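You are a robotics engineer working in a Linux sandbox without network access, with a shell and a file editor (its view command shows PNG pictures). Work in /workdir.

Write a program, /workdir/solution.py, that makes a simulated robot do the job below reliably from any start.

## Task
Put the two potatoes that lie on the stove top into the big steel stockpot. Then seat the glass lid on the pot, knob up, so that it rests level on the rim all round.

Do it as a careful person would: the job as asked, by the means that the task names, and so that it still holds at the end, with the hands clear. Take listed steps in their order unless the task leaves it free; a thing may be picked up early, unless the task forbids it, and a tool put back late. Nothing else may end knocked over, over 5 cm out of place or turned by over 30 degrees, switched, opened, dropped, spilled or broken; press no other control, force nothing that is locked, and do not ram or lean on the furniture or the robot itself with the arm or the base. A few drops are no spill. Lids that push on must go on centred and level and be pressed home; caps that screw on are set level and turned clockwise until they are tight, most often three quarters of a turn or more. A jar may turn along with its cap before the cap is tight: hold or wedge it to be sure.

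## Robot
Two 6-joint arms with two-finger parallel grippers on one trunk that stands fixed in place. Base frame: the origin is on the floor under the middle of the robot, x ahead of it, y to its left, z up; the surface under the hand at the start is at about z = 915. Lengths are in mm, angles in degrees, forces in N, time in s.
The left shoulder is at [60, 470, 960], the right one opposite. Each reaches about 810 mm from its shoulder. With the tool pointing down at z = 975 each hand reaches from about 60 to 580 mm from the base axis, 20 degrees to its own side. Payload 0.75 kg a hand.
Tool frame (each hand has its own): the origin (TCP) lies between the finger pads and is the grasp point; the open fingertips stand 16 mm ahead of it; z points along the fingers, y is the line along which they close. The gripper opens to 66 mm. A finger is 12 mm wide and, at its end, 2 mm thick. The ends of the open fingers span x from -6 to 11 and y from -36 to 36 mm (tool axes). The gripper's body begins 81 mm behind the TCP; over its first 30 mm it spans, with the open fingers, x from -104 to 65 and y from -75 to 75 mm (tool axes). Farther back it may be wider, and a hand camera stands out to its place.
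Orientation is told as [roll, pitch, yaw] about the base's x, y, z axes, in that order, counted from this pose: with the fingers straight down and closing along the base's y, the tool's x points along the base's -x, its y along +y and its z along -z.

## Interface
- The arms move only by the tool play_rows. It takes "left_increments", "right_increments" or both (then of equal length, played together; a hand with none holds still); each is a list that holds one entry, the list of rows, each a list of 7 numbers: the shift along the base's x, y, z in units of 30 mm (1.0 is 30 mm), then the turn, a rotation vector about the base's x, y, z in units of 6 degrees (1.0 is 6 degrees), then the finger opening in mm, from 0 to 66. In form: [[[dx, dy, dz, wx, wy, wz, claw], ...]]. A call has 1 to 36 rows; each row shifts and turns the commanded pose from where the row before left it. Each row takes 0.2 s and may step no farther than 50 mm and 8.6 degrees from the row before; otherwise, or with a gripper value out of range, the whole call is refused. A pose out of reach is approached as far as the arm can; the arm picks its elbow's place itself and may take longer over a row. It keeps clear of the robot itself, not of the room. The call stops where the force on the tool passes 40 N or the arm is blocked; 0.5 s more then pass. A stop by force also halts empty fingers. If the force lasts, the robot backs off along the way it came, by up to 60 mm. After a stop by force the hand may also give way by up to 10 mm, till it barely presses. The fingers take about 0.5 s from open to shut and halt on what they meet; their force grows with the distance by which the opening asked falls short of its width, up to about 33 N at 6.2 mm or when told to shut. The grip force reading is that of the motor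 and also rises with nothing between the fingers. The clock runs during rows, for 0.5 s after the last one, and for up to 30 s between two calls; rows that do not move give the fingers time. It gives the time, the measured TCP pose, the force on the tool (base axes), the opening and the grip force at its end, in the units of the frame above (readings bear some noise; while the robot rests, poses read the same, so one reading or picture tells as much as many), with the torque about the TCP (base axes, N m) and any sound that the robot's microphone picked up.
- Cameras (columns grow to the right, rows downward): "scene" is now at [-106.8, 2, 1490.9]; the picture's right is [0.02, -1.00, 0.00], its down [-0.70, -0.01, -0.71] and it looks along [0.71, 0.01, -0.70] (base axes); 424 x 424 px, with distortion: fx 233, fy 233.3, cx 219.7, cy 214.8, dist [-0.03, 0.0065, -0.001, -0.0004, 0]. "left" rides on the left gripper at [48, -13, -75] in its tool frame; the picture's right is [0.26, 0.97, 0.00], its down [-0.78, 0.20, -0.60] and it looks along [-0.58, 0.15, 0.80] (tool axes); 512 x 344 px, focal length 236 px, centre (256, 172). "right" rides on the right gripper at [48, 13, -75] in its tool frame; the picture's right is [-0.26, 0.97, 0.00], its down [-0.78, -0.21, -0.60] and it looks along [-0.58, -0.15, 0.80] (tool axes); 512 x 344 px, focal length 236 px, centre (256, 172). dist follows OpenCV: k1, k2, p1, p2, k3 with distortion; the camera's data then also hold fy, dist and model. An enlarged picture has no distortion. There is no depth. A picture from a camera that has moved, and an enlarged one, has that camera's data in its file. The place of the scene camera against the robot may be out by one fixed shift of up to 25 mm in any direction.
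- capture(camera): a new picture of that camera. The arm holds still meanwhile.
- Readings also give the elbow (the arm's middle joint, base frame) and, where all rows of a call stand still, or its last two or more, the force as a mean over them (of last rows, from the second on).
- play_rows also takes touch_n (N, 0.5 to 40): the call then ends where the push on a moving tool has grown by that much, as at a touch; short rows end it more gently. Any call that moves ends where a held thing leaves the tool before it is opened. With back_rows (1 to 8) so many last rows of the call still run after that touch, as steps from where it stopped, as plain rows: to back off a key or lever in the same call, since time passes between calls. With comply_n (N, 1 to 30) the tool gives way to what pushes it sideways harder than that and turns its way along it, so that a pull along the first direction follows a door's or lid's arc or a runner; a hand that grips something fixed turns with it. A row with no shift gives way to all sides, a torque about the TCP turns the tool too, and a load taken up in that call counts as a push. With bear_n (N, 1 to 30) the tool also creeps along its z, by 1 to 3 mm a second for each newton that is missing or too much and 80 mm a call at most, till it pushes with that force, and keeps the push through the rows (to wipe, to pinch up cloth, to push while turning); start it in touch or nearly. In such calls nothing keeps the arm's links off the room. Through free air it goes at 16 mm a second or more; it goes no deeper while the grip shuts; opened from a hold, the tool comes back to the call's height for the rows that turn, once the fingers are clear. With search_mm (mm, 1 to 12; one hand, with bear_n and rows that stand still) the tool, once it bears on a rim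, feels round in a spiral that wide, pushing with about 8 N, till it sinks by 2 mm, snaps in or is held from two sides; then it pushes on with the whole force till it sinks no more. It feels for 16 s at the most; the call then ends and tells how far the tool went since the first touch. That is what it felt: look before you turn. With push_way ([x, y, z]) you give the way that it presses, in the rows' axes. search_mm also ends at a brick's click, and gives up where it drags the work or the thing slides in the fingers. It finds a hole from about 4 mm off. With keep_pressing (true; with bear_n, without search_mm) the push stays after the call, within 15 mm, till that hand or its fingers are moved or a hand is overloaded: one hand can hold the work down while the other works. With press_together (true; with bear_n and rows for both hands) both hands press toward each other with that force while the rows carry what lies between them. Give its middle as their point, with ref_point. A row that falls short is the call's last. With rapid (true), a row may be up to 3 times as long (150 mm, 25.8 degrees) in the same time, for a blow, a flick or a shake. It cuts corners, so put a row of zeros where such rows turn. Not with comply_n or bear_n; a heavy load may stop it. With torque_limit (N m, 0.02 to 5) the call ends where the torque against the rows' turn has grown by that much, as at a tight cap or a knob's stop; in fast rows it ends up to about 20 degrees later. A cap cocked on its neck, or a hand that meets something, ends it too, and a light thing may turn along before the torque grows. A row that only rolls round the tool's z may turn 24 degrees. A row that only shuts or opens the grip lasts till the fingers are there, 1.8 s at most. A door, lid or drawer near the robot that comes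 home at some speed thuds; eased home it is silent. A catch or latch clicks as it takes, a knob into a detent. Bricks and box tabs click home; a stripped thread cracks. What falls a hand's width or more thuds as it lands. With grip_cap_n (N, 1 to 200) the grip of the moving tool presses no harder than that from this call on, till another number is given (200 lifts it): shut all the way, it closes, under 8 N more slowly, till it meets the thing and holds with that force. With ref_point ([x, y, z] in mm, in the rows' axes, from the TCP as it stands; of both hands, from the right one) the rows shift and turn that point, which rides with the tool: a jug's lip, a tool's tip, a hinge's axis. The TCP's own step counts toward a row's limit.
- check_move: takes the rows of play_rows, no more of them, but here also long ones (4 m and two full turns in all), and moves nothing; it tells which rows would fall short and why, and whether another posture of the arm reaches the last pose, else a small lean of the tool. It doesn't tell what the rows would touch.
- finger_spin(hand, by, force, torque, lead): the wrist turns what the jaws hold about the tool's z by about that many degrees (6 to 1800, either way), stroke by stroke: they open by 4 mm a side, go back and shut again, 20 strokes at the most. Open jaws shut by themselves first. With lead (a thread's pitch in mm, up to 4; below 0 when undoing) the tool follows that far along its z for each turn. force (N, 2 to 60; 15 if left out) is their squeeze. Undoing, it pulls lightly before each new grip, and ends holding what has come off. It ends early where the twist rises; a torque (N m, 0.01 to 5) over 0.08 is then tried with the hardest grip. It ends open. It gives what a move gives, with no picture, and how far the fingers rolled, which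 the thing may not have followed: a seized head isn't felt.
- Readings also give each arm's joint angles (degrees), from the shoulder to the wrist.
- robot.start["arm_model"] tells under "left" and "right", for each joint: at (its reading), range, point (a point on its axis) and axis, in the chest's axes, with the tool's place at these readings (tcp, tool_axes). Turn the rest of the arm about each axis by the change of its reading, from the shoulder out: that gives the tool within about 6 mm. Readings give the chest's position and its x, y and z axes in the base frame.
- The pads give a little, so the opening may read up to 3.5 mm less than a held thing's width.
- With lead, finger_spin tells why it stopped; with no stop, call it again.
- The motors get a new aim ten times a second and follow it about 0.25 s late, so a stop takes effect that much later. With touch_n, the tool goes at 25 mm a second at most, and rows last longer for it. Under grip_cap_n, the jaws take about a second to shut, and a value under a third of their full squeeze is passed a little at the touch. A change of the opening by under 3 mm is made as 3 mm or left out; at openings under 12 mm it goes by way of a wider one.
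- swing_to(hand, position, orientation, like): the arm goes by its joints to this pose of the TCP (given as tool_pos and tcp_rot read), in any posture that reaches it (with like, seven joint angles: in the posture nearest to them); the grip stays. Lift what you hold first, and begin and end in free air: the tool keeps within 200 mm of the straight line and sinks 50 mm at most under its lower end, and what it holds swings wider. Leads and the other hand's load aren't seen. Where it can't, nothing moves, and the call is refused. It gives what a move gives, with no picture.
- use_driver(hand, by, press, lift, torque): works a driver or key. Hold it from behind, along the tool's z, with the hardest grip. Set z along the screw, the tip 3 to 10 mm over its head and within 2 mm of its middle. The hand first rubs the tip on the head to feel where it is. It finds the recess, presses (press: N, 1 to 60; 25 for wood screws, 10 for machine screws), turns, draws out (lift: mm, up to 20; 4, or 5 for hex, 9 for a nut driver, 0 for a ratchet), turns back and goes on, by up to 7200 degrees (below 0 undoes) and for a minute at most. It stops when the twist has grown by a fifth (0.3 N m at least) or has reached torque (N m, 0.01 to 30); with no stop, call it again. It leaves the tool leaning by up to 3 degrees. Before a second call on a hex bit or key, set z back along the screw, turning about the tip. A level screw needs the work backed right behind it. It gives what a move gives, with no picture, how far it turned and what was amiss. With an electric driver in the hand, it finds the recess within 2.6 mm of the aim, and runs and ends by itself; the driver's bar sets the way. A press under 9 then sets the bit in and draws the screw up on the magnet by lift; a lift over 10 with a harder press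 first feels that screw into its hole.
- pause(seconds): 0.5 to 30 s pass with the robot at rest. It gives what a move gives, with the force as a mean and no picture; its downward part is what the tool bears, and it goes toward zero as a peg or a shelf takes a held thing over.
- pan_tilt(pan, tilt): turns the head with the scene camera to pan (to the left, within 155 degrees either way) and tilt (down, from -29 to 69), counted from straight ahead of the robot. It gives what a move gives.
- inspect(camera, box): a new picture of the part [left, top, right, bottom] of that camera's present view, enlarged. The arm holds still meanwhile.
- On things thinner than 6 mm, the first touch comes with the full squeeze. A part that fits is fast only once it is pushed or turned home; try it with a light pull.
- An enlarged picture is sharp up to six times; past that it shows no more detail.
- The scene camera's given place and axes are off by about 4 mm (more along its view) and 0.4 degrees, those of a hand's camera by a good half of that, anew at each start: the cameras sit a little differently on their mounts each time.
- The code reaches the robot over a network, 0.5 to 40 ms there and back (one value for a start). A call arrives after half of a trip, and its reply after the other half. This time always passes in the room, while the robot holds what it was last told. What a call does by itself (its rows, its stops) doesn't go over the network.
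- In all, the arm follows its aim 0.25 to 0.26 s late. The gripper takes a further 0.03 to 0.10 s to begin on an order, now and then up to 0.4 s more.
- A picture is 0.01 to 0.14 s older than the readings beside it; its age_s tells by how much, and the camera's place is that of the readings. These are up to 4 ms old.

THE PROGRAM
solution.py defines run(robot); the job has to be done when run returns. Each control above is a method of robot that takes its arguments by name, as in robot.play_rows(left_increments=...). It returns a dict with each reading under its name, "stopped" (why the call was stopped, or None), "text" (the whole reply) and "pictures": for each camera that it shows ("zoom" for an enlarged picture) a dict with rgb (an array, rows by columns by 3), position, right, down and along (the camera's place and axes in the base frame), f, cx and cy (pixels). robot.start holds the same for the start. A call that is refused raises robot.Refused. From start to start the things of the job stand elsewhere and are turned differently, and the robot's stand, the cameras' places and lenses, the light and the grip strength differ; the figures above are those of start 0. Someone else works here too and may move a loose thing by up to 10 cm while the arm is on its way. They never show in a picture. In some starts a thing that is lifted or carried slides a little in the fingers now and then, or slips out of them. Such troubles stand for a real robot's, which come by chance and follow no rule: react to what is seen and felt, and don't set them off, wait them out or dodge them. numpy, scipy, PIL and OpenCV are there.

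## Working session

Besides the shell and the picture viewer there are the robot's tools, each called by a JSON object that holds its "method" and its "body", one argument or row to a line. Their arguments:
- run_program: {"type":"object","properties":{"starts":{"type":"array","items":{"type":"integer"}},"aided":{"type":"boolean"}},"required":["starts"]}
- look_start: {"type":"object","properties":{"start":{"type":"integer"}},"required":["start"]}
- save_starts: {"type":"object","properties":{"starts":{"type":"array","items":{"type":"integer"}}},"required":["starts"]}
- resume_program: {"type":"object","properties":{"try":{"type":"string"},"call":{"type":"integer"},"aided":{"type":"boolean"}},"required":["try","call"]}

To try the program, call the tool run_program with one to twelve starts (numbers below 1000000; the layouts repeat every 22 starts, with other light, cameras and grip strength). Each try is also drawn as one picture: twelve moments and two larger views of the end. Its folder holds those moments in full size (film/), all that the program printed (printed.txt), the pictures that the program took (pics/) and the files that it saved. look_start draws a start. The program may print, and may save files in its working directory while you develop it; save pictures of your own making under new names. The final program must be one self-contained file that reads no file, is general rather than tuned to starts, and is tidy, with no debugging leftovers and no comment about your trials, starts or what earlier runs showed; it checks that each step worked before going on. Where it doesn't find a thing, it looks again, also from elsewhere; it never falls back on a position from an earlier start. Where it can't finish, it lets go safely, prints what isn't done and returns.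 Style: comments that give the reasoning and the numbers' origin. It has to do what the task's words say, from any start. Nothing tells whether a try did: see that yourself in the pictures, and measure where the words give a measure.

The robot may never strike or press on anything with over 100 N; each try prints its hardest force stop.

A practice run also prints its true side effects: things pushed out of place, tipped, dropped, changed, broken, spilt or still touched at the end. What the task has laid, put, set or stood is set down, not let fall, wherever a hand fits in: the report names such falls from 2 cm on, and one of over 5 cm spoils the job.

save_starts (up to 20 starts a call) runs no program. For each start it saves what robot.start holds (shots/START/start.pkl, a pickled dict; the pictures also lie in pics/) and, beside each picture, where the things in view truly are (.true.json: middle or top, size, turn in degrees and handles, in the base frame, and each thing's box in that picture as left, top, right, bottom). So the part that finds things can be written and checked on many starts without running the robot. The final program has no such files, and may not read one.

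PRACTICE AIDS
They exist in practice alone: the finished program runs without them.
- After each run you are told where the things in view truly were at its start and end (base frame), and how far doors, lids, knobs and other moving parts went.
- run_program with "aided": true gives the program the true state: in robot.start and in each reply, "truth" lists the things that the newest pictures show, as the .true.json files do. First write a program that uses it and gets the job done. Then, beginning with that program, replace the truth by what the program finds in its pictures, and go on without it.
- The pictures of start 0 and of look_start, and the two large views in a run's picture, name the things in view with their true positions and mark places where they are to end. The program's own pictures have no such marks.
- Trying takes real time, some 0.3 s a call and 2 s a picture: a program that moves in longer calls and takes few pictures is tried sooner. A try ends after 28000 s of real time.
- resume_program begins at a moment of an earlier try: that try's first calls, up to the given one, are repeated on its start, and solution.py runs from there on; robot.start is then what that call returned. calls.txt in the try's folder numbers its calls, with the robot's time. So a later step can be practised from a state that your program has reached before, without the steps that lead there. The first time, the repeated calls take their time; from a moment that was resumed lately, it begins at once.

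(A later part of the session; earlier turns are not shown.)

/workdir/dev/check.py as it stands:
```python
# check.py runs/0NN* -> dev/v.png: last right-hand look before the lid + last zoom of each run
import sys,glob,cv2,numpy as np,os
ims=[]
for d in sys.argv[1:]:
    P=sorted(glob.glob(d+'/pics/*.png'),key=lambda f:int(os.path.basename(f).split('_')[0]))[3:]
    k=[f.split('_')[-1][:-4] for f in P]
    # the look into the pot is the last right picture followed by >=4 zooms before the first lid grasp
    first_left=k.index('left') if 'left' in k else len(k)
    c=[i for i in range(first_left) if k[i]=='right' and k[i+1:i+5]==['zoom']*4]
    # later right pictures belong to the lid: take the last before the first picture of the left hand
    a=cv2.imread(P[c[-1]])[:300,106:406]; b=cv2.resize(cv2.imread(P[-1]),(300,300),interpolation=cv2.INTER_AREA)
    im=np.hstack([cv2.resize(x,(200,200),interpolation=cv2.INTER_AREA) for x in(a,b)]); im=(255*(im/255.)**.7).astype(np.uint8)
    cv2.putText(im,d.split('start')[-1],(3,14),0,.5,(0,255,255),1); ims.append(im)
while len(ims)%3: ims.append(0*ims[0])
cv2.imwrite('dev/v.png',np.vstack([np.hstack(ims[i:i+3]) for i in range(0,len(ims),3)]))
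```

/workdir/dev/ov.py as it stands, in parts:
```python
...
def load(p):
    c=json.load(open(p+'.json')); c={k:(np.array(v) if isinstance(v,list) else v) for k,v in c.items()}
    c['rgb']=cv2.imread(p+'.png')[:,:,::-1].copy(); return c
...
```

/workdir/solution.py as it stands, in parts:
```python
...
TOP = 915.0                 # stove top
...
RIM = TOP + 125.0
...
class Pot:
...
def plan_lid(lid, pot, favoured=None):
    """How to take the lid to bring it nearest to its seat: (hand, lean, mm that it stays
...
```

```bash
cd /workdir; for d in runs/050*; do echo $d "$(cat $d/printed.txt)"; done; python dev/check.py runs/050*; ls runs/050_start5065; head -c 1500 runs/050_start5065/calls.txt; echo; grep -n -i "stop\|thud\|left the\|sound" runs/049*/calls.txt runs/050*/calls.txt | cut -c1-260 | head -40
```

```text
runs/050_start5060 
runs/050_start5061 
runs/050_start5062 
runs/050_start5063 
runs/050_start5064 
runs/050_start5065 
runs/050_start5066 
runs/050_start5067 
runs/050_start5068 
runs/050_start5069 
runs/050_start5070 
calls.txt
film
film.png
pics
printed.txt
solution.py
1 1.6 s swing_to
2 2.5 s swing_to
3 2.5 s inspect
4 2.6 s inspect
5 2.7 s inspect
6 8.0 s play_rows
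7 8.0 s inspect
8 8.1 s capture
9 8.1 s inspect
10 16.0 s play_rows
11 18.3 s play_rows
12 20.0 s play_rows
13 20.7 s play_rows
14 20.7 s capture
15 21.9 s play_rows
16 22.6 s play_rows
17 23.3 s play_rows
18 23.3 s capture
19 25.0 s play_rows
20 25.0 s capture
21 26.4 s play_rows
22 29.3 s play_rows
23 37.7 s play_rows
24 38.4 s play_rows
25 38.4 s inspect
26 39.9 s play_rows
27 41.2 s play_rows
28 42.5 s play_rows
29 43.8 s play_rows
30 44.7 s play_rows
31 45.6 s play_rows
32 46.3 s play_rows
33 47.0 s play_rows
34 48.1 s play_rows
35 49.4 s play_rows
36 50.1 s play_rows
37 51.2 s play_rows
38 52.3 s play_rows
39 53.4 s play_rows
40 56.7 s play_rows
41 56.7 s capture
42 59.3 s play_rows
43 59.3 s inspect
44 59.4 s inspect
45 59.5 s inspect
46 64.2 s play_rows
47 64.2 s inspect
48 64.3 s capture
49 64.3 s inspect
50 65.6 s play_rows
51 67.3 s play_rows
52 67.3 s capture
53 68.7 s play_rows
54 68.7 s capture
55 70.4 s play_rows
56 70.5 s capture
57 71.8 s play_rows
58 74.7 s play_rows
59 79.3 s play_rows
60 79.3 s inspect
61 80.8 s play_rows
62 82.1 s play_rows
63 83.4 s play_rows
64 84.7 s play_rows
65 85.6 s play_rows
66 86.4 s play_rows
67 87.1 s play_rows
68 87.8 s play_rows
69 88.9 s play_rows
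70 90.2 s play_rows
71 91.3 s play_rows
72 92.4 s play_rows
73 93.5 s play_rows
74 97.4 s play_rows
75 97.4 s capture
76 100.0 s play_rows
77 100.0 s inspect
78 100.2 s inspect
79 10
```

View /workdir/dev/v.png

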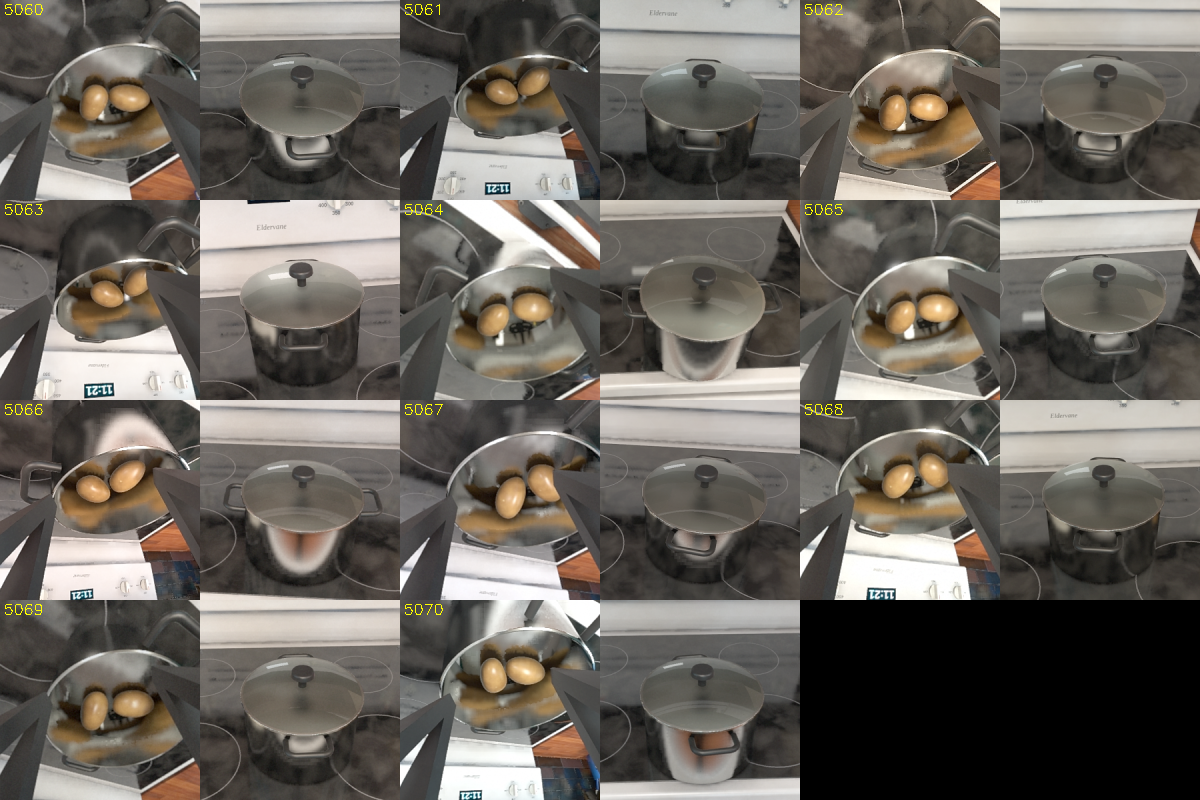

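```bash
cd /workdir; python - <<'E'
import glob,os,json
for d in sorted(glob.glob('runs/049*')+glob.glob('runs/050*')):
    P=sorted(glob.glob(d+'/pics/*.png'),key=lambda f:int(os.path.basename(f).split('_')[0]))[3:]
    s=''
    for f in P:
        k=f.split('_')[-1][:-4]
        if k=='zoom':
            j=json.load(open(f[:-4]+'.json'))
            ff=j.get('f') or j.get('fx')
            s+='W' if ff<650 else 'z'
        else: s+=k[0].upper()
    sw=open(d+'/calls.txt').read().count('swing_to')
    print(d[-4:],s,'swings',sw)
E
cat runs/050_start5065/pics/005_zoom.json 2>/dev/null | head -30; ls runs/050_start5065/pics | head
```

```text
5049 WzWzRzRRRzRWzWzRzRRRzRzWzWzLLLzzzzzzRRRzzzzzz swings 2
5050 WzWzRzRRRzRWzWzRzRRRRzRzWzWzLLLzzzzzzRRRzzzzzz swings 2
5051 WzWzRzRRRRzRWzWzRzRRRRzRzWzWzLLLzzzzzzRRRzzzzzzzz swings 2
5052 WzWzRzRRRzRWzWzRzRRRzRzWzWzLLLzzzzzzRRRzzzzzz swings 2
5053 WzWzRzRRRzRWzWzRzRRRzRzWzWzLLLzzzzzzzz swings 2
5054 WzWzRzRRRzRWzWzRzRRRRzRzWzWzLLLzzzzzzRRRRzzzzzzzz swings 3
5055 WzWzRzRRRzRWzWzRzRRRzRWWzWzLLLLzzzzzWzz swings 2
5056 WzWzRzRRRzRWzWzRzRRRzRzWzWzLLLzzzzzzzzzz swings 2
5057 WzWzRzRRRzRWzWzRzRRRzRzWzWzLLLzzzzzzRRRRzzzzzzzz swings 2
5058 WzWzRzRRRRzRWzWzRzRRRRzRWWzWzLLLzzzzzWzz swings 2
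5059 WzWzRzRRRzRWzWRzRzRRRzRzWzWzLLLzzzzzzzz swings 2
5060 WzWzRzRRRzRWzWzRzRRRzRzWzWzLLLzzzzzzRRRRzzzzzzzz swings 2
5061 WzWzRzRRRzRWzWzRzRRRzRzWzWzLLLzzWzWzLLLzzzzzzRRRRzzzzzz swings 2
5062 WzWzRzRRRzRWzWzRzRRRRzRzWzWzLLLzzzzzzRRRRzzzzzzzzzz swings 2
5063 WzWzRzRRRRRRzRWzWzRzRRRzRzWzWzLLLzzzzzzRRRRzzzzzzzz swings 4
5064 WzWzRzRRRzRWzWzRzRRRzRWWzWzLLLzzzWzzRRRzzzzzWzz swings 2
5065 WzWzRzRRRzRWzWzRzRRRzRzWzWzLLLLzzzzzzRRRzzzzzzzz swings 6
5066 WzWzRzRRRzRWzWzRzRRRzRzWzWzLLLzzzzzzRRRzzzzzz swings 3
5067 WzWzRzRRRzRWzWzRzRRRzRzWzWzLLLzzzzzzRRRRzzzzzzzz swings 2
5068 WzWzRzRRRzRWzWzRzRRRzRzWzWzLLLzzzzzzRRRzzzzzzzz swings 2
5069 WzWzRzRRRzRWzWzRzRRRzRzWzWzLLLzzzzzzRRRzzzzzz swings 2
5070 WzWzRzRRRzRWzWzRzRRRzRzWzWzLLLzzzzzzRRRzzzzzzzz swings 2
{"position": [-109.5, -9.5, 1487.6], "right": [-0.0967, -0.9953, 0.0], "down": [-0.7243, 0.0704, -0.6859], "along": [0.6826, -0.0663, -0.7277], "f": 325.6, "cx": 233.3, "cy": 240.7, "age_s": 0.038}000_left.json
000_left.png
000_right.json
000_right.png
000_scene.json
000_scene.png
003_zoom.json
003_zoom.png
004_zoom.json
004_zoom.png
```

```bash
cd /workdir; sed -n 78,135p runs/050_start5061/calls.txt | tr '\n' ';'; echo; ls runs/050_start5061/pics/*.png | xargs -n1 basename | tr '\n' ' '; cat dev/mont.py
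```

```text
78 87.7 s play_rows;79 88.8 s play_rows;80 90.1 s play_rows;81 91.1 s play_rows;82 92.4 s play_rows;83 93.5 s play_rows;84 94.2 s play_rows;85 95.1 s play_rows;86 98.4 s play_rows;87 98.4 s capture;88 101.4 s play_rows;89 101.4 s inspect;90 101.6 s inspect;91 101.7 s inspect;92 101.8 s inspect;93 101.8 s inspect;94 104.7 s play_rows;95 106.6 s play_rows;96 107.3 s play_rows;97 108.0 s play_rows;98 108.0 s capture;99 109.6 s play_rows;100 109.6 s capture;101 111.0 s play_rows;102 111.7 s play_rows;103 111.7 s capture;104 113.1 s play_rows;105 113.1 s inspect;106 114.0 s play_rows;107 114.9 s play_rows;108 115.7 s play_rows;109 118.0 s play_rows;110 119.5 s play_rows;111 122.0 s play_rows;112 123.1 s play_rows;113 123.8 s play_rows;114 124.5 s play_rows;115 125.6 s play_rows;116 127.3 s play_rows;117 129.0 s play_rows;118 132.1 s play_rows;119 132.1 s inspect;120 132.2 s inspect;121 132.4 s inspect;122 132.5 s inspect;123 132.5 s inspect;124 137.0 s play_rows;125 139.1 s play_rows;126 139.8 s play_rows;127 139.8 s capture;128 141.4 s play_rows;129 141.4 s capture;130 142.8 s play_rows;131 142.8 s capture;132 144.2 s play_rows;133 144.2 s inspect;134 145.1 s play_rows;135 146.0 s play_rows;
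000_left.png 000_right.png 000_scene.png 003_zoom.png 004_zoom.png 005_zoom.png 008_zoom.png 009_right.png 010_zoom.png 013_right.png 016_right.png 022_right.png 033_zoom.png 052_right.png 054_zoom.png 055_zoom.png 056_zoom.png 060_zoom.png 061_right.png 062_zoom.png 066_right.png 070_right.png 075_right.png 083_zoom.png 102_right.png 104_zoom.png 105_zoom.png 106_zoom.png 107_zoom.png 108_zoom.png 114_left.png 116_left.png 120_left.png 122_zoom.png 139_zoom.png 140_zoom.png 141_zoom.png 142_zoom.png 143_zoom.png 148_left.png 150_left.png 152_left.png 154_zoom.png 162_zoom.png 171_zoom.png 177_zoom.png 178_zoom.png 179_zoom.png 184_right.png 187_right.png 190_right.png 195_right.png 198_zoom.png 203_zoom.png 211_zoom.png 217_zoom.png 218_zoom.png 219_zoom.png import sys,cv2,numpy as np
def mont(files,out,cols=3,scale=1.0,gamma=1.0,label=True):
    ims=[cv2.imread(f) if isinstance(f,str) else f for f in files]
    ims=[cv2.resize(i,None,fx=scale,fy=scale,interpolation=cv2.INTER_AREA if scale<1 else cv2.INTER_CUBIC) for i in ims]
    H=max(i.shape[0] for i in ims);W=max(i.shape[1] for i in ims)
    rows=(len(ims)+cols-1)//cols
    M=np.zeros((rows*H,cols*W,3),np.uint8)
    for k,i in enumerate(ims):
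        if gamma!=1: i=(255*(i/255.)**gamma).astype(np.uint8)
        i=np.ascontiguousarray(i)
        if label and isinstance(files[k],str): cv2.putText(i,files[k].split('/')[-1][:-4],(4,14),0,.45,(0,255,255),1)
        M[k//cols*H:k//cols*H+i.shape[0],k%cols*W:k%cols*W+i.shape[1]]=i
    cv2.imwrite(out,M)
if __name__=='__main__':
    mont(sys.argv[4:],'/workdir/dev/v.png',int(sys.argv[1]),float(sys.argv[2]),float(sys.argv[3]))
```

View /workdir/runs/050_start5061/film.png

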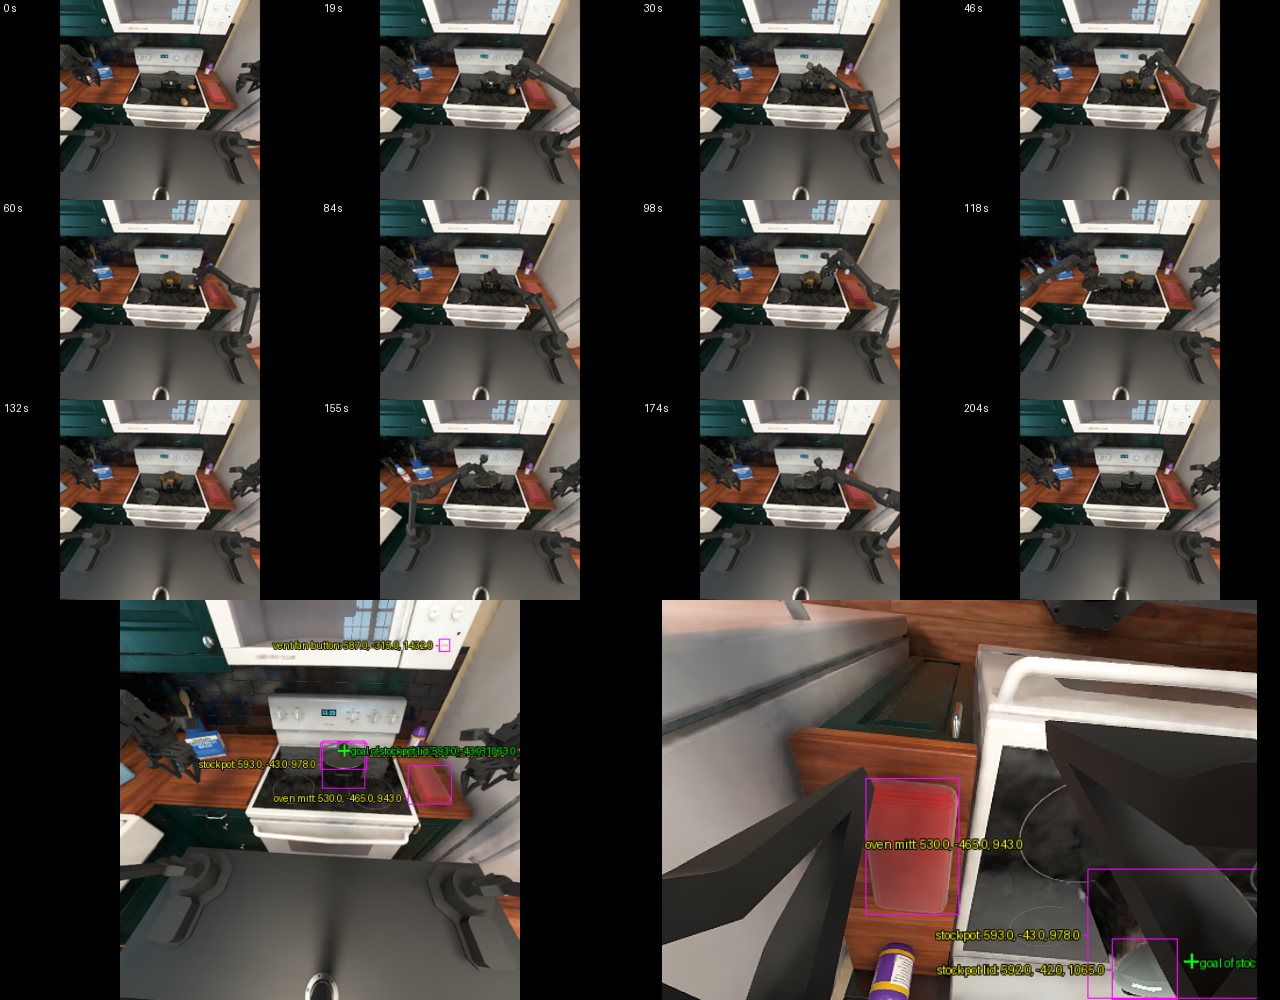

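```bash
cd /workdir; d=runs/050_start5061/pics; e=runs/050_start5063/pics; ls $e/*.png | xargs -n1 basename | tr '\n' ' '; R=$(ls $e/*_right.png | sed -n 2,9p); python dev/mont.py 4 0.6 0.7 $d/105_zoom.png $d/122_zoom.png $d/140_zoom.png $d/154_zoom.png $R
python - <<'E'
exec(open('/workdir/solution.py').read())
pot=Pot(np.array([593.,-43,RIM]),-1.)
print(plan_lid(np.array([458.,262,TOP]),pot))
E
```

```text
000_left.png 000_right.png 000_scene.png 003_zoom.png 004_zoom.png 005_zoom.png 007_zoom.png 008_right.png 009_zoom.png 015_right.png 019_right.png 022_right.png 024_right.png 026_right.png 028_right.png 035_zoom.png 054_right.png 056_zoom.png 057_zoom.png 058_zoom.png 061_zoom.png 062_right.png 063_zoom.png 070_right.png 072_right.png 074_right.png 084_zoom.png 105_right.png 107_zoom.png 108_zoom.png 109_zoom.png 110_zoom.png 111_zoom.png 116_left.png 119_left.png 122_left.png 124_zoom.png 131_zoom.png 141_zoom.png 148_zoom.png 149_zoom.png 150_zoom.png 157_right.png 161_right.png 163_right.png 166_right.png 168_zoom.png 173_zoom.png 180_zoom.png 182_zoom.png 193_zoom.png 200_zoom.png 201_zoom.png 202_zoom.png ('left', np.float64(48.0), 78.00000000000001)
```

View /workdir/dev/v.png

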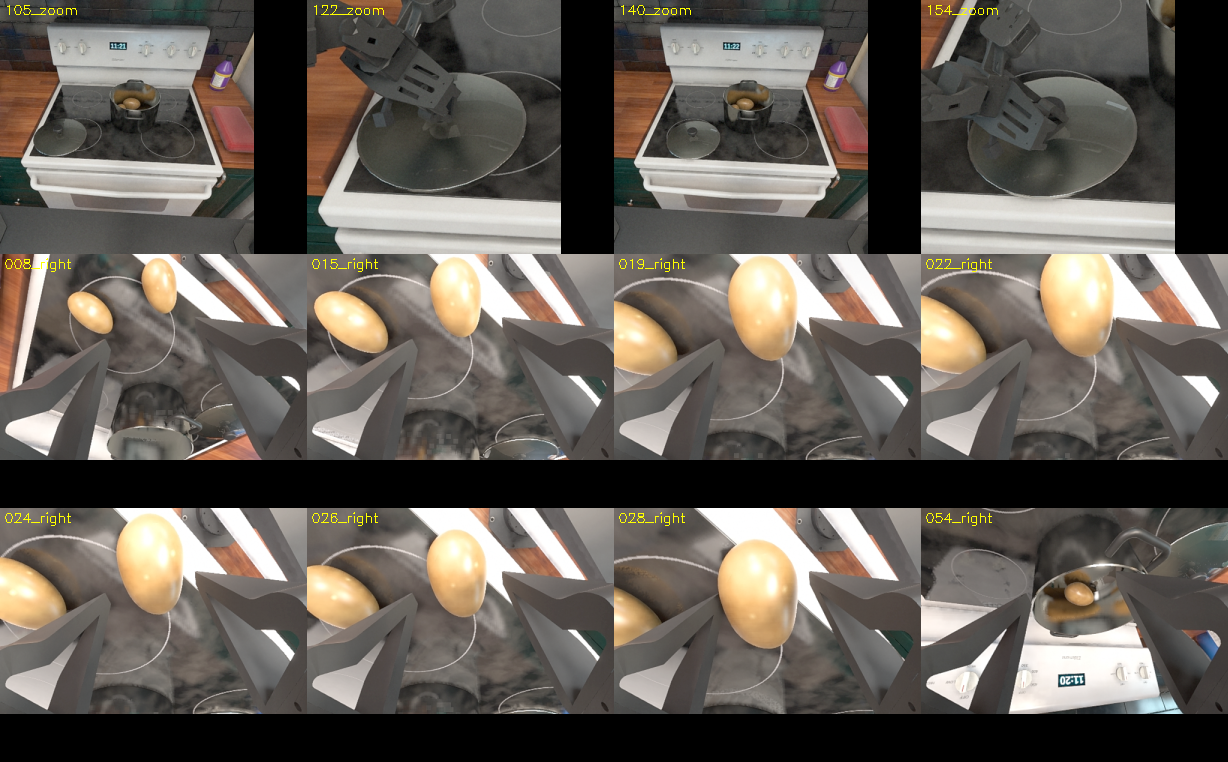

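{"method": "run_program", "body": {
  "starts": [81001,81002,81003,81004,81005,81006,81007,81008,81009,81010,81011]
}}

```text
start 81001: the program ran to its end; ended at 167 s after 150 calls; force stops 0; side effects: none; picture: runs/051_start81001/film.png
truly, at the start (base frame, mm): potato middle [498.0, -355.0, 936.0], turned 1.0 degrees; stockpot middle [450.0, -63.0, 978.0], turned 90.0 degrees; potato middle [340.0, -328.0, 939.0], turned -61.0 degrees; stockpot lid middle [430.0, 177.0, 940.0], turned 0.0 degrees; oven mitt middle [480.0, -565.0, 943.0]; vent fan button middle [537.0, -415.0, 1432.0], slid to -0.0 (shut 0.0, open 3.0); cooktop light button middle [537.0, -353.0, 1432.0], slid to -0.0 (shut 0.0, open 3.0); utensil unit top drawer middle [500.0, 479.0, 805.0], slid to 0.0 (shut 0.0, open 400.0); microwave stop button middle [537.0, -415.0, 1497.0], slid to -0.0 (shut 0.0, open 3.0); microwave start button middle [537.0, -353.0, 1497.0], slid to -0.0 (shut 0.0, open 3.0); sandwich bags box middle [680.0, 640.0, 985.0], turned -70.0 degrees
truly, at the end (base frame, mm): stockpot middle [450.0, -63.0, 978.0], turned 90.0 degrees; stockpot lid middle [450.0, -64.0, 1065.0], turned -17.0 degrees; oven mitt middle [480.0, -565.0, 943.0]; vent fan button middle [537.0, -415.0, 1432.0], slid to -0.0 (shut 0.0, open 3.0); cooktop light button middle [537.0, -353.0, 1432.0], slid to -0.0 (shut 0.0, open 3.0); microwave stop button middle [537.0, -415.0, 1497.0], slid to -0.0 (shut 0.0, open 3.0); microwave start button middle [537.0, -353.0, 1497.0], slid to -0.0 (shut 0.0, open 3.0); utensil unit top drawer middle [500.0, 479.0, 805.0], slid to 0.0 (shut 0.0, open 400.0)
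truly, parts that move: vent fan button slides from 0 (shut) to 3 (open) mm: -0 at the start, -0 to -0 on the way, -0 at the end; cooktop light button slides from 0 (shut) to 3 (open) mm: -0 at the start, -0 to -0 on the way, -0 at the end; utensil unit top drawer slides from 0 (shut) to 400 (open) mm: 0 at the start, 0 to 0 on the way, 0 at the end; microwave stop button slides from 0 (shut) to 3 (open) mm: -0 at the start, -0 to -0 on the way, -0 at the end; microwave start button slides from 0 (shut) to 3 (open) mm: -0 at the start, -0 to -0 on the way, -0 at the end; oven door turns from 0 (shut) to 88 (open) degrees: -0 at the start, -0 to -0 on the way, -0 at the end; oven knob turns from 0 (shut) to 300 (open) degrees: 0 at the start, 0 to 0 on the way, 0 at the end; back left burner knob turns from 0 (shut) to 270 (open) degrees: 0 at the start, 0 to 0 on the way, 0 at the end

start 81002: the program ran to its end; ended at 139 s after 130 calls; force stops 0; side effects: none; picture: runs/051_start81002/film.png
truly, at the start (base frame, mm): potato middle [547.0, -339.0, 936.0], turned 149.0 degrees; stockpot middle [367.0, -80.0, 978.0], turned 90.0 degrees; potato middle [345.0, -346.0, 939.0], turned 3.0 degrees; stockpot lid middle [393.0, 219.0, 940.0], turned 164.0 degrees; oven mitt middle [480.0, -515.0, 943.0]; utensil unit top drawer middle [500.0, 529.0, 805.0], slid to 0.0 (shut 0.0, open 400.0)
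truly, at the end (base frame, mm): stockpot middle [367.0, -80.0, 978.0], turned 90.0 degrees; stockpot lid middle [368.0, -81.0, 1065.0], turned 141.0 degrees; oven mitt middle [480.0, -515.0, 943.0]
truly, parts that move: utensil unit top drawer slides from 0 (shut) to 400 (open) mm: 0 at the start, 0 to 0 on the way, 0 at the end; oven knob turns from 0 (shut) to 300 (open) degrees: 0 at the start, 0 to 0 on the way, 0 at the end; back right burner knob turns from 0 (shut) to 270 (open) degrees: 0 at the start, 0 to 0 on the way, 0 at the end; oven door turns from 0 (shut) to 88 (open) degrees: -0 at the start, -0 to -0 on the way, -0 at the end; front right burner knob turns from 0 (shut) to 270 (open) degrees: 0 at the start, 0 to 0 on the way, 0 at the end; front left burner knob turns from 0 (shut) to 270 (open) degrees: 0 at the start, 0 to 0 on the way, 0 at the end; back left burner knob turns from 0 (shut) to 270 (open) degrees: 0 at the start, 0 to 0 on the way, 0 at the end; microwave door turns from 0 (shut) to 88 (open) degrees: 0 at the start, 0 to 0 on the way, 0 at the end

start 81003: the program ran to its end; ended at 158 s after 145 calls; force stops 0; side effects: none; picture: runs/051_start81003/film.png
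truly, at the start (base frame, mm): potato middle [573.0, -104.0, 936.0], turned 85.0 degrees; stockpot middle [416.0, -30.0, 978.0], turned 90.0 degrees; potato middle [464.0, -266.0, 939.0], turned 132.0 degrees; stockpot lid middle [397.0, 242.0, 940.0], turned -178.0 degrees; oven mitt middle [530.0, -465.0, 943.0]; vent fan button middle [587.0, -315.0, 1432.0], slid to -0.0 (shut 0.0, open 3.0); utensil unit top drawer middle [550.0, 579.0, 805.0], slid to 0.0 (shut 0.0, open 400.0)
truly, at the end (base frame, mm): stockpot middle [416.0, -30.0, 978.0], turned 90.0 degrees; stockpot lid middle [417.0, -31.0, 1065.0], turned 162.0 degrees; oven mitt middle [530.0, -465.0, 943.0]; vent fan button middle [587.0, -315.0, 1432.0], slid to -0.0 (shut 0.0, open 3.0)
truly, parts that move: vent fan button slides from 0 (shut) to 3 (open) mm: -0 at the start, -0 to -0 on the way, -0 at the end; utensil unit top drawer slides from 0 (shut) to 400 (open) mm: 0 at the start, 0 to 0 on the way, 0 at the end; cooktop light button slides from 0 (shut) to 3 (open) mm: -0 at the start, -0 to -0 on the way, -0 at the end; front right burner knob turns from 0 (shut) to 270 (open) degrees: 0 at the start, 0 to 0 on the way, 0 at the end; microwave stop button slides from 0 (shut) to 3 (open) mm: -0 at the start, -0 to -0 on the way, -0 at the end; back right burner knob turns from 0 (shut) to 270 (open) degrees: 0 at the start, 0 to 0 on the way, 0 at the end; microwave start button slides from 0 (shut) to 3 (open) mm: -0 at the start, -0 to -0 on the way, -0 at the end; oven knob turns from 0 (shut) to 300 (open) degrees: 0 at the start, 0 to 0 on the way, 0 at the end

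start 81004: the program ran to its end; ended at 152 s after 136 calls; force stops 0; side effects: none; picture: runs/051_start81004/film.png
truly, at the start (base frame, mm): potato middle [519.0, -300.0, 936.0], turned 57.0 degrees; stockpot middle [441.0, -47.0, 978.0], turned 4.0 degrees; potato middle [379.0, -229.0, 939.0], turned -151.0 degrees; stockpot lid middle [482.0, 217.0, 940.0], turned 108.0 degrees; oven mitt middle [480.0, -515.0, 943.0]; vent fan button middle [537.0, -365.0, 1432.0], slid to -0.0 (shut 0.0, open 3.0); cooktop light button middle [537.0, -303.0, 1432.0], slid to -0.0 (shut 0.0, open 3.0); utensil unit top drawer middle [500.0, 529.0, 805.0], slid to 0.0 (shut 0.0, open 400.0); microwave stop button middle [537.0, -365.0, 1497.0], slid to -0.0 (shut 0.0, open 3.0); microwave start button middle [537.0, -303.0, 1497.0], slid to -0.0 (shut 0.0, open 3.0)
truly, at the end (base frame, mm): stockpot middle [441.0, -47.0, 978.0], turned 4.0 degrees; stockpot lid middle [440.0, -49.0, 1065.0], turned 79.0 degrees; oven mitt middle [480.0, -515.0, 943.0]; vent fan button middle [537.0, -365.0, 1432.0], slid to -0.0 (shut 0.0, open 3.0); cooktop light button middle [537.0, -303.0, 1432.0], slid to -0.0 (shut 0.0, open 3.0); microwave stop button middle [537.0, -365.0, 1497.0], slid to -0.0 (shut 0.0, open 3.0); utensil unit top drawer middle [500.0, 529.0, 805.0], slid to 0.0 (shut 0.0, open 400.0); microwave start button middle [537.0, -303.0, 1497.0], slid to -0.0 (shut 0.0, open 3.0)
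truly, parts that move: vent fan button slides from 0 (shut) to 3 (open) mm: -0 at the start, -0 to -0 on the way, -0 at the end; cooktop light button slides from 0 (shut) to 3 (open) mm: -0 at the start, -0 to -0 on the way, -0 at the end; utensil unit top drawer slides from 0 (shut) to 400 (open) mm: 0 at the start, 0 to 0 on the way, 0 at the end; microwave stop button slides from 0 (shut) to 3 (open) mm: -0 at the start, -0 to -0 on the way, -0 at the end; microwave start button slides from 0 (shut) to 3 (open) mm: -0 at the start, -0 to -0 on the way, -0 at the end; oven door turns from 0 (shut) to 88 (open) degrees: -0 at the start, -0 to -0 on the way, -0 at the end; oven knob turns from 0 (shut) to 300 (open) degrees: 0 at the start, 0 to 0 on the way, 0 at the end; back left burner knob turns from 0 (shut) to 270 (open) degrees: 0 at the start, 0 to 0 on the way, 0 at the end

start 81005: the program ran to its end; ended at 176 s after 159 calls; force stops 0; side effects: none; picture: runs/051_start81005/film.png
truly, at the start (base frame, mm): potato middle [590.0, -261.0, 936.0], turned -98.0 degrees; stockpot middle [593.0, -43.0, 978.0], turned -1.0 degrees; potato middle [377.0, -157.0, 939.0], turned -151.0 degrees; stockpot lid middle [458.0, 262.0, 940.0], turned 153.0 degrees; oven mitt middle [530.0, -465.0, 943.0]; vent fan button middle [587.0, -315.0, 1432.0], slid to -0.0 (shut 0.0, open 3.0); utensil unit top drawer middle [550.0, 579.0, 805.0], slid to 0.0 (shut 0.0, open 400.0)
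truly, at the end (base frame, mm): stockpot middle [593.0, -43.0, 978.0], turned -1.0 degrees; stockpot lid middle [593.0, -44.0, 1065.0], turned 128.0 degrees; oven mitt middle [530.0, -465.0, 943.0]; vent fan button middle [587.0, -315.0, 1432.0], slid to -0.0 (shut 0.0, open 3.0)
truly, parts that move: vent fan button slides from 0 (shut) to 3 (open) mm: -0 at the start, -0 to -0 on the way, -0 at the end; utensil unit top drawer slides from 0 (shut) to 400 (open) mm: 0 at the start, 0 to 0 on the way, 0 at the end; cooktop light button slides from 0 (shut) to 3 (open) mm: -0 at the start, -0 to -0 on the way, -0 at the end; oven door turns from 0 (shut) to 88 (open) degrees: -0 at the start, -0 to -0 on the way, -0 at the end; oven knob turns from 0 (shut) to 300 (open) degrees: 0 at the start, 0 to 0 on the way, 0 at the end; back right burner knob turns from 0 (shut) to 270 (open) degrees: 0 at the start, 0 to 0 on the way, 0 at the end; back left burner knob turns from 0 (shut) to 270 (open) degrees: 0 at the start, 0 to 0 on the way, 0 at the end; front right burner knob turns from 0 (shut) to 270 (open) degrees: 0 at the start, 0 to 0 on the way, 0 at the end

start 81006: the program ran to its end; ended at 167 s after 162 calls; force stops 0; side effects: none; picture: runs/051_start81006/film.png
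truly, at the start (base frame, mm): potato middle [542.0, -282.0, 936.0], turned 178.0 degrees; stockpot middle [461.0, -81.0, 978.0], turned 173.0 degrees; potato middle [337.0, -306.0, 939.0], turned 9.0 degrees; stockpot lid middle [518.0, 221.0, 940.0], turned -66.0 degrees; oven mitt middle [480.0, -515.0, 943.0]; vent fan button middle [537.0, -365.0, 1432.0], slid to -0.0 (shut 0.0, open 3.0); cooktop light button middle [537.0, -303.0, 1432.0], slid to -0.0 (shut 0.0, open 3.0); utensil unit top drawer middle [500.0, 529.0, 805.0], slid to 0.0 (shut 0.0, open 400.0); microwave stop button middle [537.0, -365.0, 1497.0], slid to -0.0 (shut 0.0, open 3.0); microwave start button middle [537.0, -303.0, 1497.0], slid to -0.0 (shut 0.0, open 3.0)
truly, at the end (base frame, mm): stockpot middle [462.0, -80.0, 978.0], turned 173.0 degrees; stockpot lid middle [460.0, -79.0, 1065.0], turned -95.0 degrees; oven mitt middle [480.0, -515.0, 943.0]; vent fan button middle [537.0, -365.0, 1432.0], slid to -0.0 (shut 0.0, open 3.0); cooktop light button middle [537.0, -303.0, 1432.0], slid to -0.0 (shut 0.0, open 3.0); microwave stop button middle [537.0, -365.0, 1497.0], slid to -0.0 (shut 0.0, open 3.0); microwave start button middle [537.0, -303.0, 1497.0], slid to -0.0 (shut 0.0, open 3.0)
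truly, parts that move: vent fan button slides from 0 (shut) to 3 (open) mm: -0 at the start, -0 to -0 on the way, -0 at the end; cooktop light button slides from 0 (shut) to 3 (open) mm: -0 at the start, -0 to -0 on the way, -0 at the end; utensil unit top drawer slides from 0 (shut) to 400 (open) mm: 0 at the start, 0 to 0 on the way, 0 at the end; microwave stop button slides from 0 (shut) to 3 (open) mm: -0 at the start, -0 to -0 on the way, -0 at the end; microwave start button slides from 0 (shut) to 3 (open) mm: -0 at the start, -0 to -0 on the way, -0 at the end; oven door turns from 0 (shut) to 88 (open) degrees: -0 at the start, -0 to -0 on the way, -0 at the end; oven knob turns from 0 (shut) to 300 (open) degrees: 0 at the start, 0 to 0 on the way, 0 at the end; back right burner knob turns from 0 (shut) to 270 (open) degrees: 0 at the start, 0 to 0 on the way, 0 at the end

start 81007: the program ran to its end; ended at 181 s after 172 calls; force stops 0; side effects: none; picture: runs/051_start81007/film.png
truly, at the start (base frame, mm): potato middle [412.0, -304.0, 936.0], turned -103.0 degrees; stockpot middle [594.0, -50.0, 978.0], turned 176.0 degrees; potato middle [305.0, -229.0, 939.0], turned -120.0 degrees; stockpot lid middle [524.0, 208.0, 940.0], turned -172.0 degrees; oven mitt middle [480.0, -515.0, 943.0]; vent fan button middle [537.0, -365.0, 1432.0], slid to -0.0 (shut 0.0, open 3.0); cooktop light button middle [537.0, -303.0, 1432.0], slid to -0.0 (shut 0.0, open 3.0); utensil unit top drawer middle [500.0, 529.0, 805.0], slid to 0.0 (shut 0.0, open 400.0); microwave stop button middle [537.0, -365.0, 1497.0], slid to -0.0 (shut 0.0, open 3.0); microwave start button middle [537.0, -303.0, 1497.0], slid to -0.0 (shut 0.0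, open 3.0)
truly, at the end (base frame, mm): stockpot middle [594.0, -50.0, 978.0], turned 176.0 degrees; stockpot lid middle [596.0, -51.0, 1065.0], turned 170.0 degrees; oven mitt middle [480.0, -515.0, 943.0]; vent fan button middle [537.0, -365.0, 1432.0], slid to -0.0 (shut 0.0, open 3.0); cooktop light button middle [537.0, -303.0, 1432.0], slid to -0.0 (shut 0.0, open 3.0); microwave stop button middle [537.0, -365.0, 1497.0], slid to -0.0 (shut 0.0, open 3.0); microwave start button middle [537.0, -303.0, 1497.0], slid to -0.0 (shut 0.0, open 3.0)
truly, parts that move: vent fan button slides from 0 (shut) to 3 (open) mm: -0 at the start, -0 to -0 on the way, -0 at the end; cooktop light button slides from 0 (shut) to 3 (open) mm: -0 at the start, -0 to -0 on the way, -0 at the end; utensil unit top drawer slides from 0 (shut) to 400 (open) mm: 0 at the start, 0 to 0 on the way, 0 at the end; microwave stop button slides from 0 (shut) to 3 (open) mm: -0 at the start, -0 to -0 on the way, -0 at the end; microwave start button slides from 0 (shut) to 3 (open) mm: -0 at the start, -0 to -0 on the way, -0 at the end; oven door turns from 0 (shut) to 88 (open) degrees: -0 at the start, -0 to -0 on the way, -0 at the end; oven knob turns from 0 (shut) to 300 (open) degrees: 0 at the start, 0 to 0 on the way, 0 at the end; back right burner knob turns from 0 (shut) to 270 (open) degrees: 0 at the start, 0 to 0 on the way, 0 at the end

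start 81008: the program ran to its end; ended at 169 s after 155 calls; force stops 0; side effects: none; picture: runs/051_start81008/film.png
truly, at the start (base frame, mm): potato middle [538.0, -393.0, 936.0], turned -122.0 degrees; stockpot middle [371.0, -130.0, 978.0], turned 90.0 degrees; potato middle [336.0, -381.0, 939.0], turned 81.0 degrees; stockpot lid middle [422.0, 167.0, 940.0], turned -166.0 degrees; cooktop light button middle [537.0, -353.0, 1432.0], slid to -0.0 (shut 0.0, open 3.0); vent fan button middle [537.0, -415.0, 1432.0], slid to -0.0 (shut 0.0, open 3.0); utensil unit top drawer middle [500.0, 479.0, 805.0], slid to 0.0 (shut 0.0, open 400.0)
truly, at the end (base frame, mm): stockpot middle [371.0, -130.0, 978.0], turned 90.0 degrees; stockpot lid middle [371.0, -131.0, 1065.0], turned 168.0 degrees; oven mitt middle [480.0, -565.0, 943.0]; vent fan button middle [537.0, -415.0, 1432.0], slid to -0.0 (shut 0.0, open 3.0); cooktop light button middle [537.0, -353.0, 1432.0], slid to -0.0 (shut 0.0, open 3.0); utensil unit top drawer middle [500.0, 479.0, 805.0], slid to 0.0 (shut 0.0, open 400.0)
truly, parts that move: cooktop light button slides from 0 (shut) to 3 (open) mm: -0 at the start, -0 to -0 on the way, -0 at the end; vent fan button slides from 0 (shut) to 3 (open) mm: -0 at the start, -0 to -0 on the way, -0 at the end; utensil unit top drawer slides from 0 (shut) to 400 (open) mm: 0 at the start, 0 to 0 on the way, 0 at the end; oven knob turns from 0 (shut) to 300 (open) degrees: 0 at the start, 0 to 0 on the way, 0 at the end; back right burner knob turns from 0 (shut) to 270 (open) degrees: 0 at the start, 0 to 0 on the way, 0 at the end; oven door turns from 0 (shut) to 88 (open) degrees: -0 at the start, -0 to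 -0 on the way, -0 at the end; front right burner knob turns from 0 (shut) to 270 (open) degrees: 0 at the start, 0 to 0 on the way, 0 at the end; front left burner knob turns from 0 (shut) to 270 (open) degrees: 0 at the start, 0 to 0 on the way, 0 at the end

start 81009: the program ran to its end; ended at 234 s after 223 calls; force stops 4, the hardest at 40 N; side effects: none; picture: runs/051_start81009/film.png
truly, at the start (base frame, mm): potato middle [485.0, -324.0, 936.0], turned -88.0 degrees; stockpot middle [491.0, -122.0, 978.0], turned 1.0 degrees; potato middle [331.0, -353.0, 939.0], turned 116.0 degrees; stockpot lid middle [400.0, 210.0, 940.0], turned 76.0 degrees; cooktop light button middle [537.0, -303.0, 1432.0], slid to -0.0 (shut 0.0, open 3.0); vent fan button middle [537.0, -365.0, 1432.0], slid to -0.0 (shut 0.0, open 3.0); microwave start button middle [537.0, -303.0, 1497.0], slid to -0.0 (shut 0.0, open 3.0); microwave stop button middle [537.0, -365.0, 1497.0], slid to -0.0 (shut 0.0, open 3.0); utensil unit top drawer middle [500.0, 529.0, 805.0], slid to 0.0 (shut 0.0, open 400.0); microwave timer dial middle [530.0, -334.0, 1577.0], turned to 0.0 degrees (shut 0.0, open 240.0); oven mitt middle [480.0, -515.0, 943.0]
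truly, at the end (base frame, mm): stockpot middle [491.0, -122.0, 978.0], turned 1.0 degrees; stockpot lid middle [493.0, -122.0, 1065.0], turned 53.0 degrees; oven mitt middle [480.0, -515.0, 943.0]; vent fan button middle [537.0, -365.0, 1432.0], slid to -0.0 (shut 0.0, open 3.0); cooktop light button middle [537.0, -303.0, 1432.0], slid to -0.0 (shut 0.0, open 3.0); microwave stop button middle [537.0, -365.0, 1497.0], slid to -0.0 (shut 0.0, open 3.0)
truly, parts that move: cooktop light button slides from 0 (shut) to 3 (open) mm: -0 at the start, -0 to -0 on the way, -0 at the end; vent fan button slides from 0 (shut) to 3 (open) mm: -0 at the start, -0 to -0 on the way, -0 at the end; microwave start button slides from 0 (shut) to 3 (open) mm: -0 at the start, -0 to -0 on the way, -0 at the end; microwave stop button slides from 0 (shut) to 3 (open) mm: -0 at the start, -0 to -0 on the way, -0 at the end; utensil unit top drawer slides from 0 (shut) to 400 (open) mm: 0 at the start, 0 to 0 on the way, 0 at the end; microwave timer dial turns from 0 (shut) to 240 (open) degrees: 0 at the start, 0 to 0 on the way, 0 at the end; oven knob turns from 0 (shut) to 300 (open) degrees: 0 at the start, 0 to 0 on the way, 0 at the end; back right burner knob turns from 0 (shut) to 270 (open) degrees: 0 at the start, 0 to 0 on the way, 0 at the end

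start 81010: the program ran to its end; ended at 185 s after 177 calls; force stops 0; side effects: none; picture: runs/051_start81010/film.png
truly, at the start (base frame, mm): potato middle [660.0, -302.0, 936.0], turned 47.0 degrees; stockpot middle [569.0, -30.0, 978.0], turned 90.0 degrees; potato middle [485.0, -268.0, 939.0], turned 150.0 degrees; stockpot lid middle [570.0, 266.0, 940.0], turned 104.0 degrees; oven mitt middle [630.0, -465.0, 943.0]
truly, at the end (base frame, mm): stockpot middle [570.0, -30.0, 978.0], turned 90.0 degrees; stockpot lid middle [568.0, -29.0, 1065.0], turned 74.0 degrees; oven mitt middle [630.0, -465.0, 943.0]
truly, parts that move: vent fan button slides from 0 (shut) to 3 (open) mm: -0 at the start, -0 to -0 on the way, -0 at the end; cooktop light button slides from 0 (shut) to 3 (open) mm: -0 at the start, -0 to -0 on the way, -0 at the end; microwave stop button slides from 0 (shut) to 3 (open) mm: -0 at the start, -0 to -0 on the way, -0 at the end; microwave start button slides from 0 (shut) to 3 (open) mm: -0 at the start, -0 to -0 on the way, -0 at the end; oven knob turns from 0 (shut) to 300 (open) degrees: 0 at the start, 0 to 0 on the way, 0 at the end; back right burner knob turns from 0 (shut) to 270 (open) degrees: 0 at the start, 0 to 0 on the way, 0 at the end; back left burner knob turns from 0 (shut) to 270 (open) degrees: 0 at the start, 0 to 0 on the way, 0 at the end; microwave turntable turns from 0 (shut) to 360 (open) degrees: 0 at the start, 0 to 0 on the way, 0 at the end

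start 81011: the program ran to its end; ended at 148 s after 137 calls; force stops 0; side effects: none; picture: runs/051_start81011/film.png
truly, at the start (base frame, mm): potato middle [534.0, -281.0, 936.0], turned 48.0 degrees; stockpot middle [501.0, -54.0, 978.0], turned 171.0 degrees; potato middle [413.0, -285.0, 939.0], turned 164.0 degrees; stockpot lid middle [517.0, 267.0, 940.0], turned 52.0 degrees; oven mitt middle [530.0, -465.0, 943.0]; vent fan button middle [587.0, -315.0, 1432.0], slid to -0.0 (shut 0.0, open 3.0); utensil unit top drawer middle [550.0, 579.0, 805.0], slid to 0.0 (shut 0.0, open 400.0)
truly, at the end (base frame, mm): stockpot middle [502.0, -52.0, 978.0], turned 171.0 degrees; stockpot lid middle [499.0, -52.0, 1065.0], turned 23.0 degrees; oven mitt middle [530.0, -465.0, 943.0]; vent fan button middle [587.0, -315.0, 1432.0], slid to -0.0 (shut 0.0, open 3.0); cooktop light button middle [587.0, -253.0, 1432.0], slid to -0.0 (shut 0.0, open 3.0)
truly, parts that move: vent fan button slides from 0 (shut) to 3 (open) mm: -0 at the start, -0 to -0 on the way, -0 at the end; utensil unit top drawer slides from 0 (shut) to 400 (open) mm: 0 at the start, 0 to 0 on the way, 0 at the end; cooktop light button slides from 0 (shut) to 3 (open) mm: -0 at the start, -0 to -0 on the way, -0 at the end; microwave stop button slides from 0 (shut) to 3 (open) mm: -0 at the start, -0 to -0 on the way, -0 at the end; microwave start button slides from 0 (shut) to 3 (open) mm: -0 at the start, -0 to -0 on the way, -0 at the end; front right burner knob turns from 0 (shut) to 270 (open) degrees: 0 at the start, 0 to 0 on the way, 0 at the end; back right burner knob turns from 0 (shut) to 270 (open) degrees: 0 at the start, 0 to 0 on the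 way, 0 at the end; oven knob turns from 0 (shut) to 300 (open) degrees: 0 at the start, 0 to 0 on the way, 0 at the end
```

```bash
cd /workdir; cat > dev/seq.py <<'E'
import glob,os,json,sys
for d in sys.argv[1:]:
    P=sorted(glob.glob(d+'/pics/*.png'),key=lambda f:int(os.path.basename(f).split('_')[0]))[3:]
    s=''
    for f in P:
        k=f.split('_')[-1][:-4]
        if k=='zoom': s+='W' if json.load(open(f[:-4]+'.json'))['f']<650 else 'z'
        else: s+=k[0].upper()
    print(d.split('start')[-1],s,'swings',open(d+'/calls.txt').read().count('swing_to'),open(d+'/printed.txt').read().strip())
E
python dev/seq.py runs/051*; python dev/check.py runs/051*
```

```text
81001 WzWzRzRRRzRWzWzRzRRRzRzWzzWzLLLzzzzzzRRRzzzzzz swings 2 
81002 WzWzRzRRRzRWzWzRzRRRzRWWzWzLLLzzzzzzzWzz swings 2 
81003 WzWzRzRRRzRWzWRzRzRRRzRzWzWzLLLzzzzzzzz swings 2 
81004 WzWzRzRRRzRWzWzRzRRRzRzWzWzLLLzzWzWzLLLzzzzzz swings 3 
81005 WzWzRzRRRzRWzWzRzRRRzRzWzWzLLLzzzzzzRRRzzzzzzzz swings 2 
81006 WzWzRzRRRRzRWzWzRzRRRRzRzWzWzLLLzzzzzzRRRRzzzzzzzz swings 2 
81007 WzWzRzRRRRRRzRWzWzRzRRRzRzWzWzLLLLzzzzzzRRRzzzzzzzz swings 2 
81008 WzWzRzRRRzRWzWzRzRRRzRzWzWzLLLzzzzzzRRRzzzzzzzzzz swings 2 
81009 WzWzRzRRRzRWzWzRzRRRzRzWzWzLLLzzWzWzLLLLzzWzWzLLLLzzzzzzRRRRzzzzzzzz swings 8 
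81010 WzWzRzRRRzRWzWzRzRRRzRzWzWzLLLzzzzzzRRRRRzzzzzzzz swings 2 
81011 WzWzRzRRRzRWzWzRzRRRzRzWzWzLLLzzzzzzRRRzzzzzz swings 2 
```

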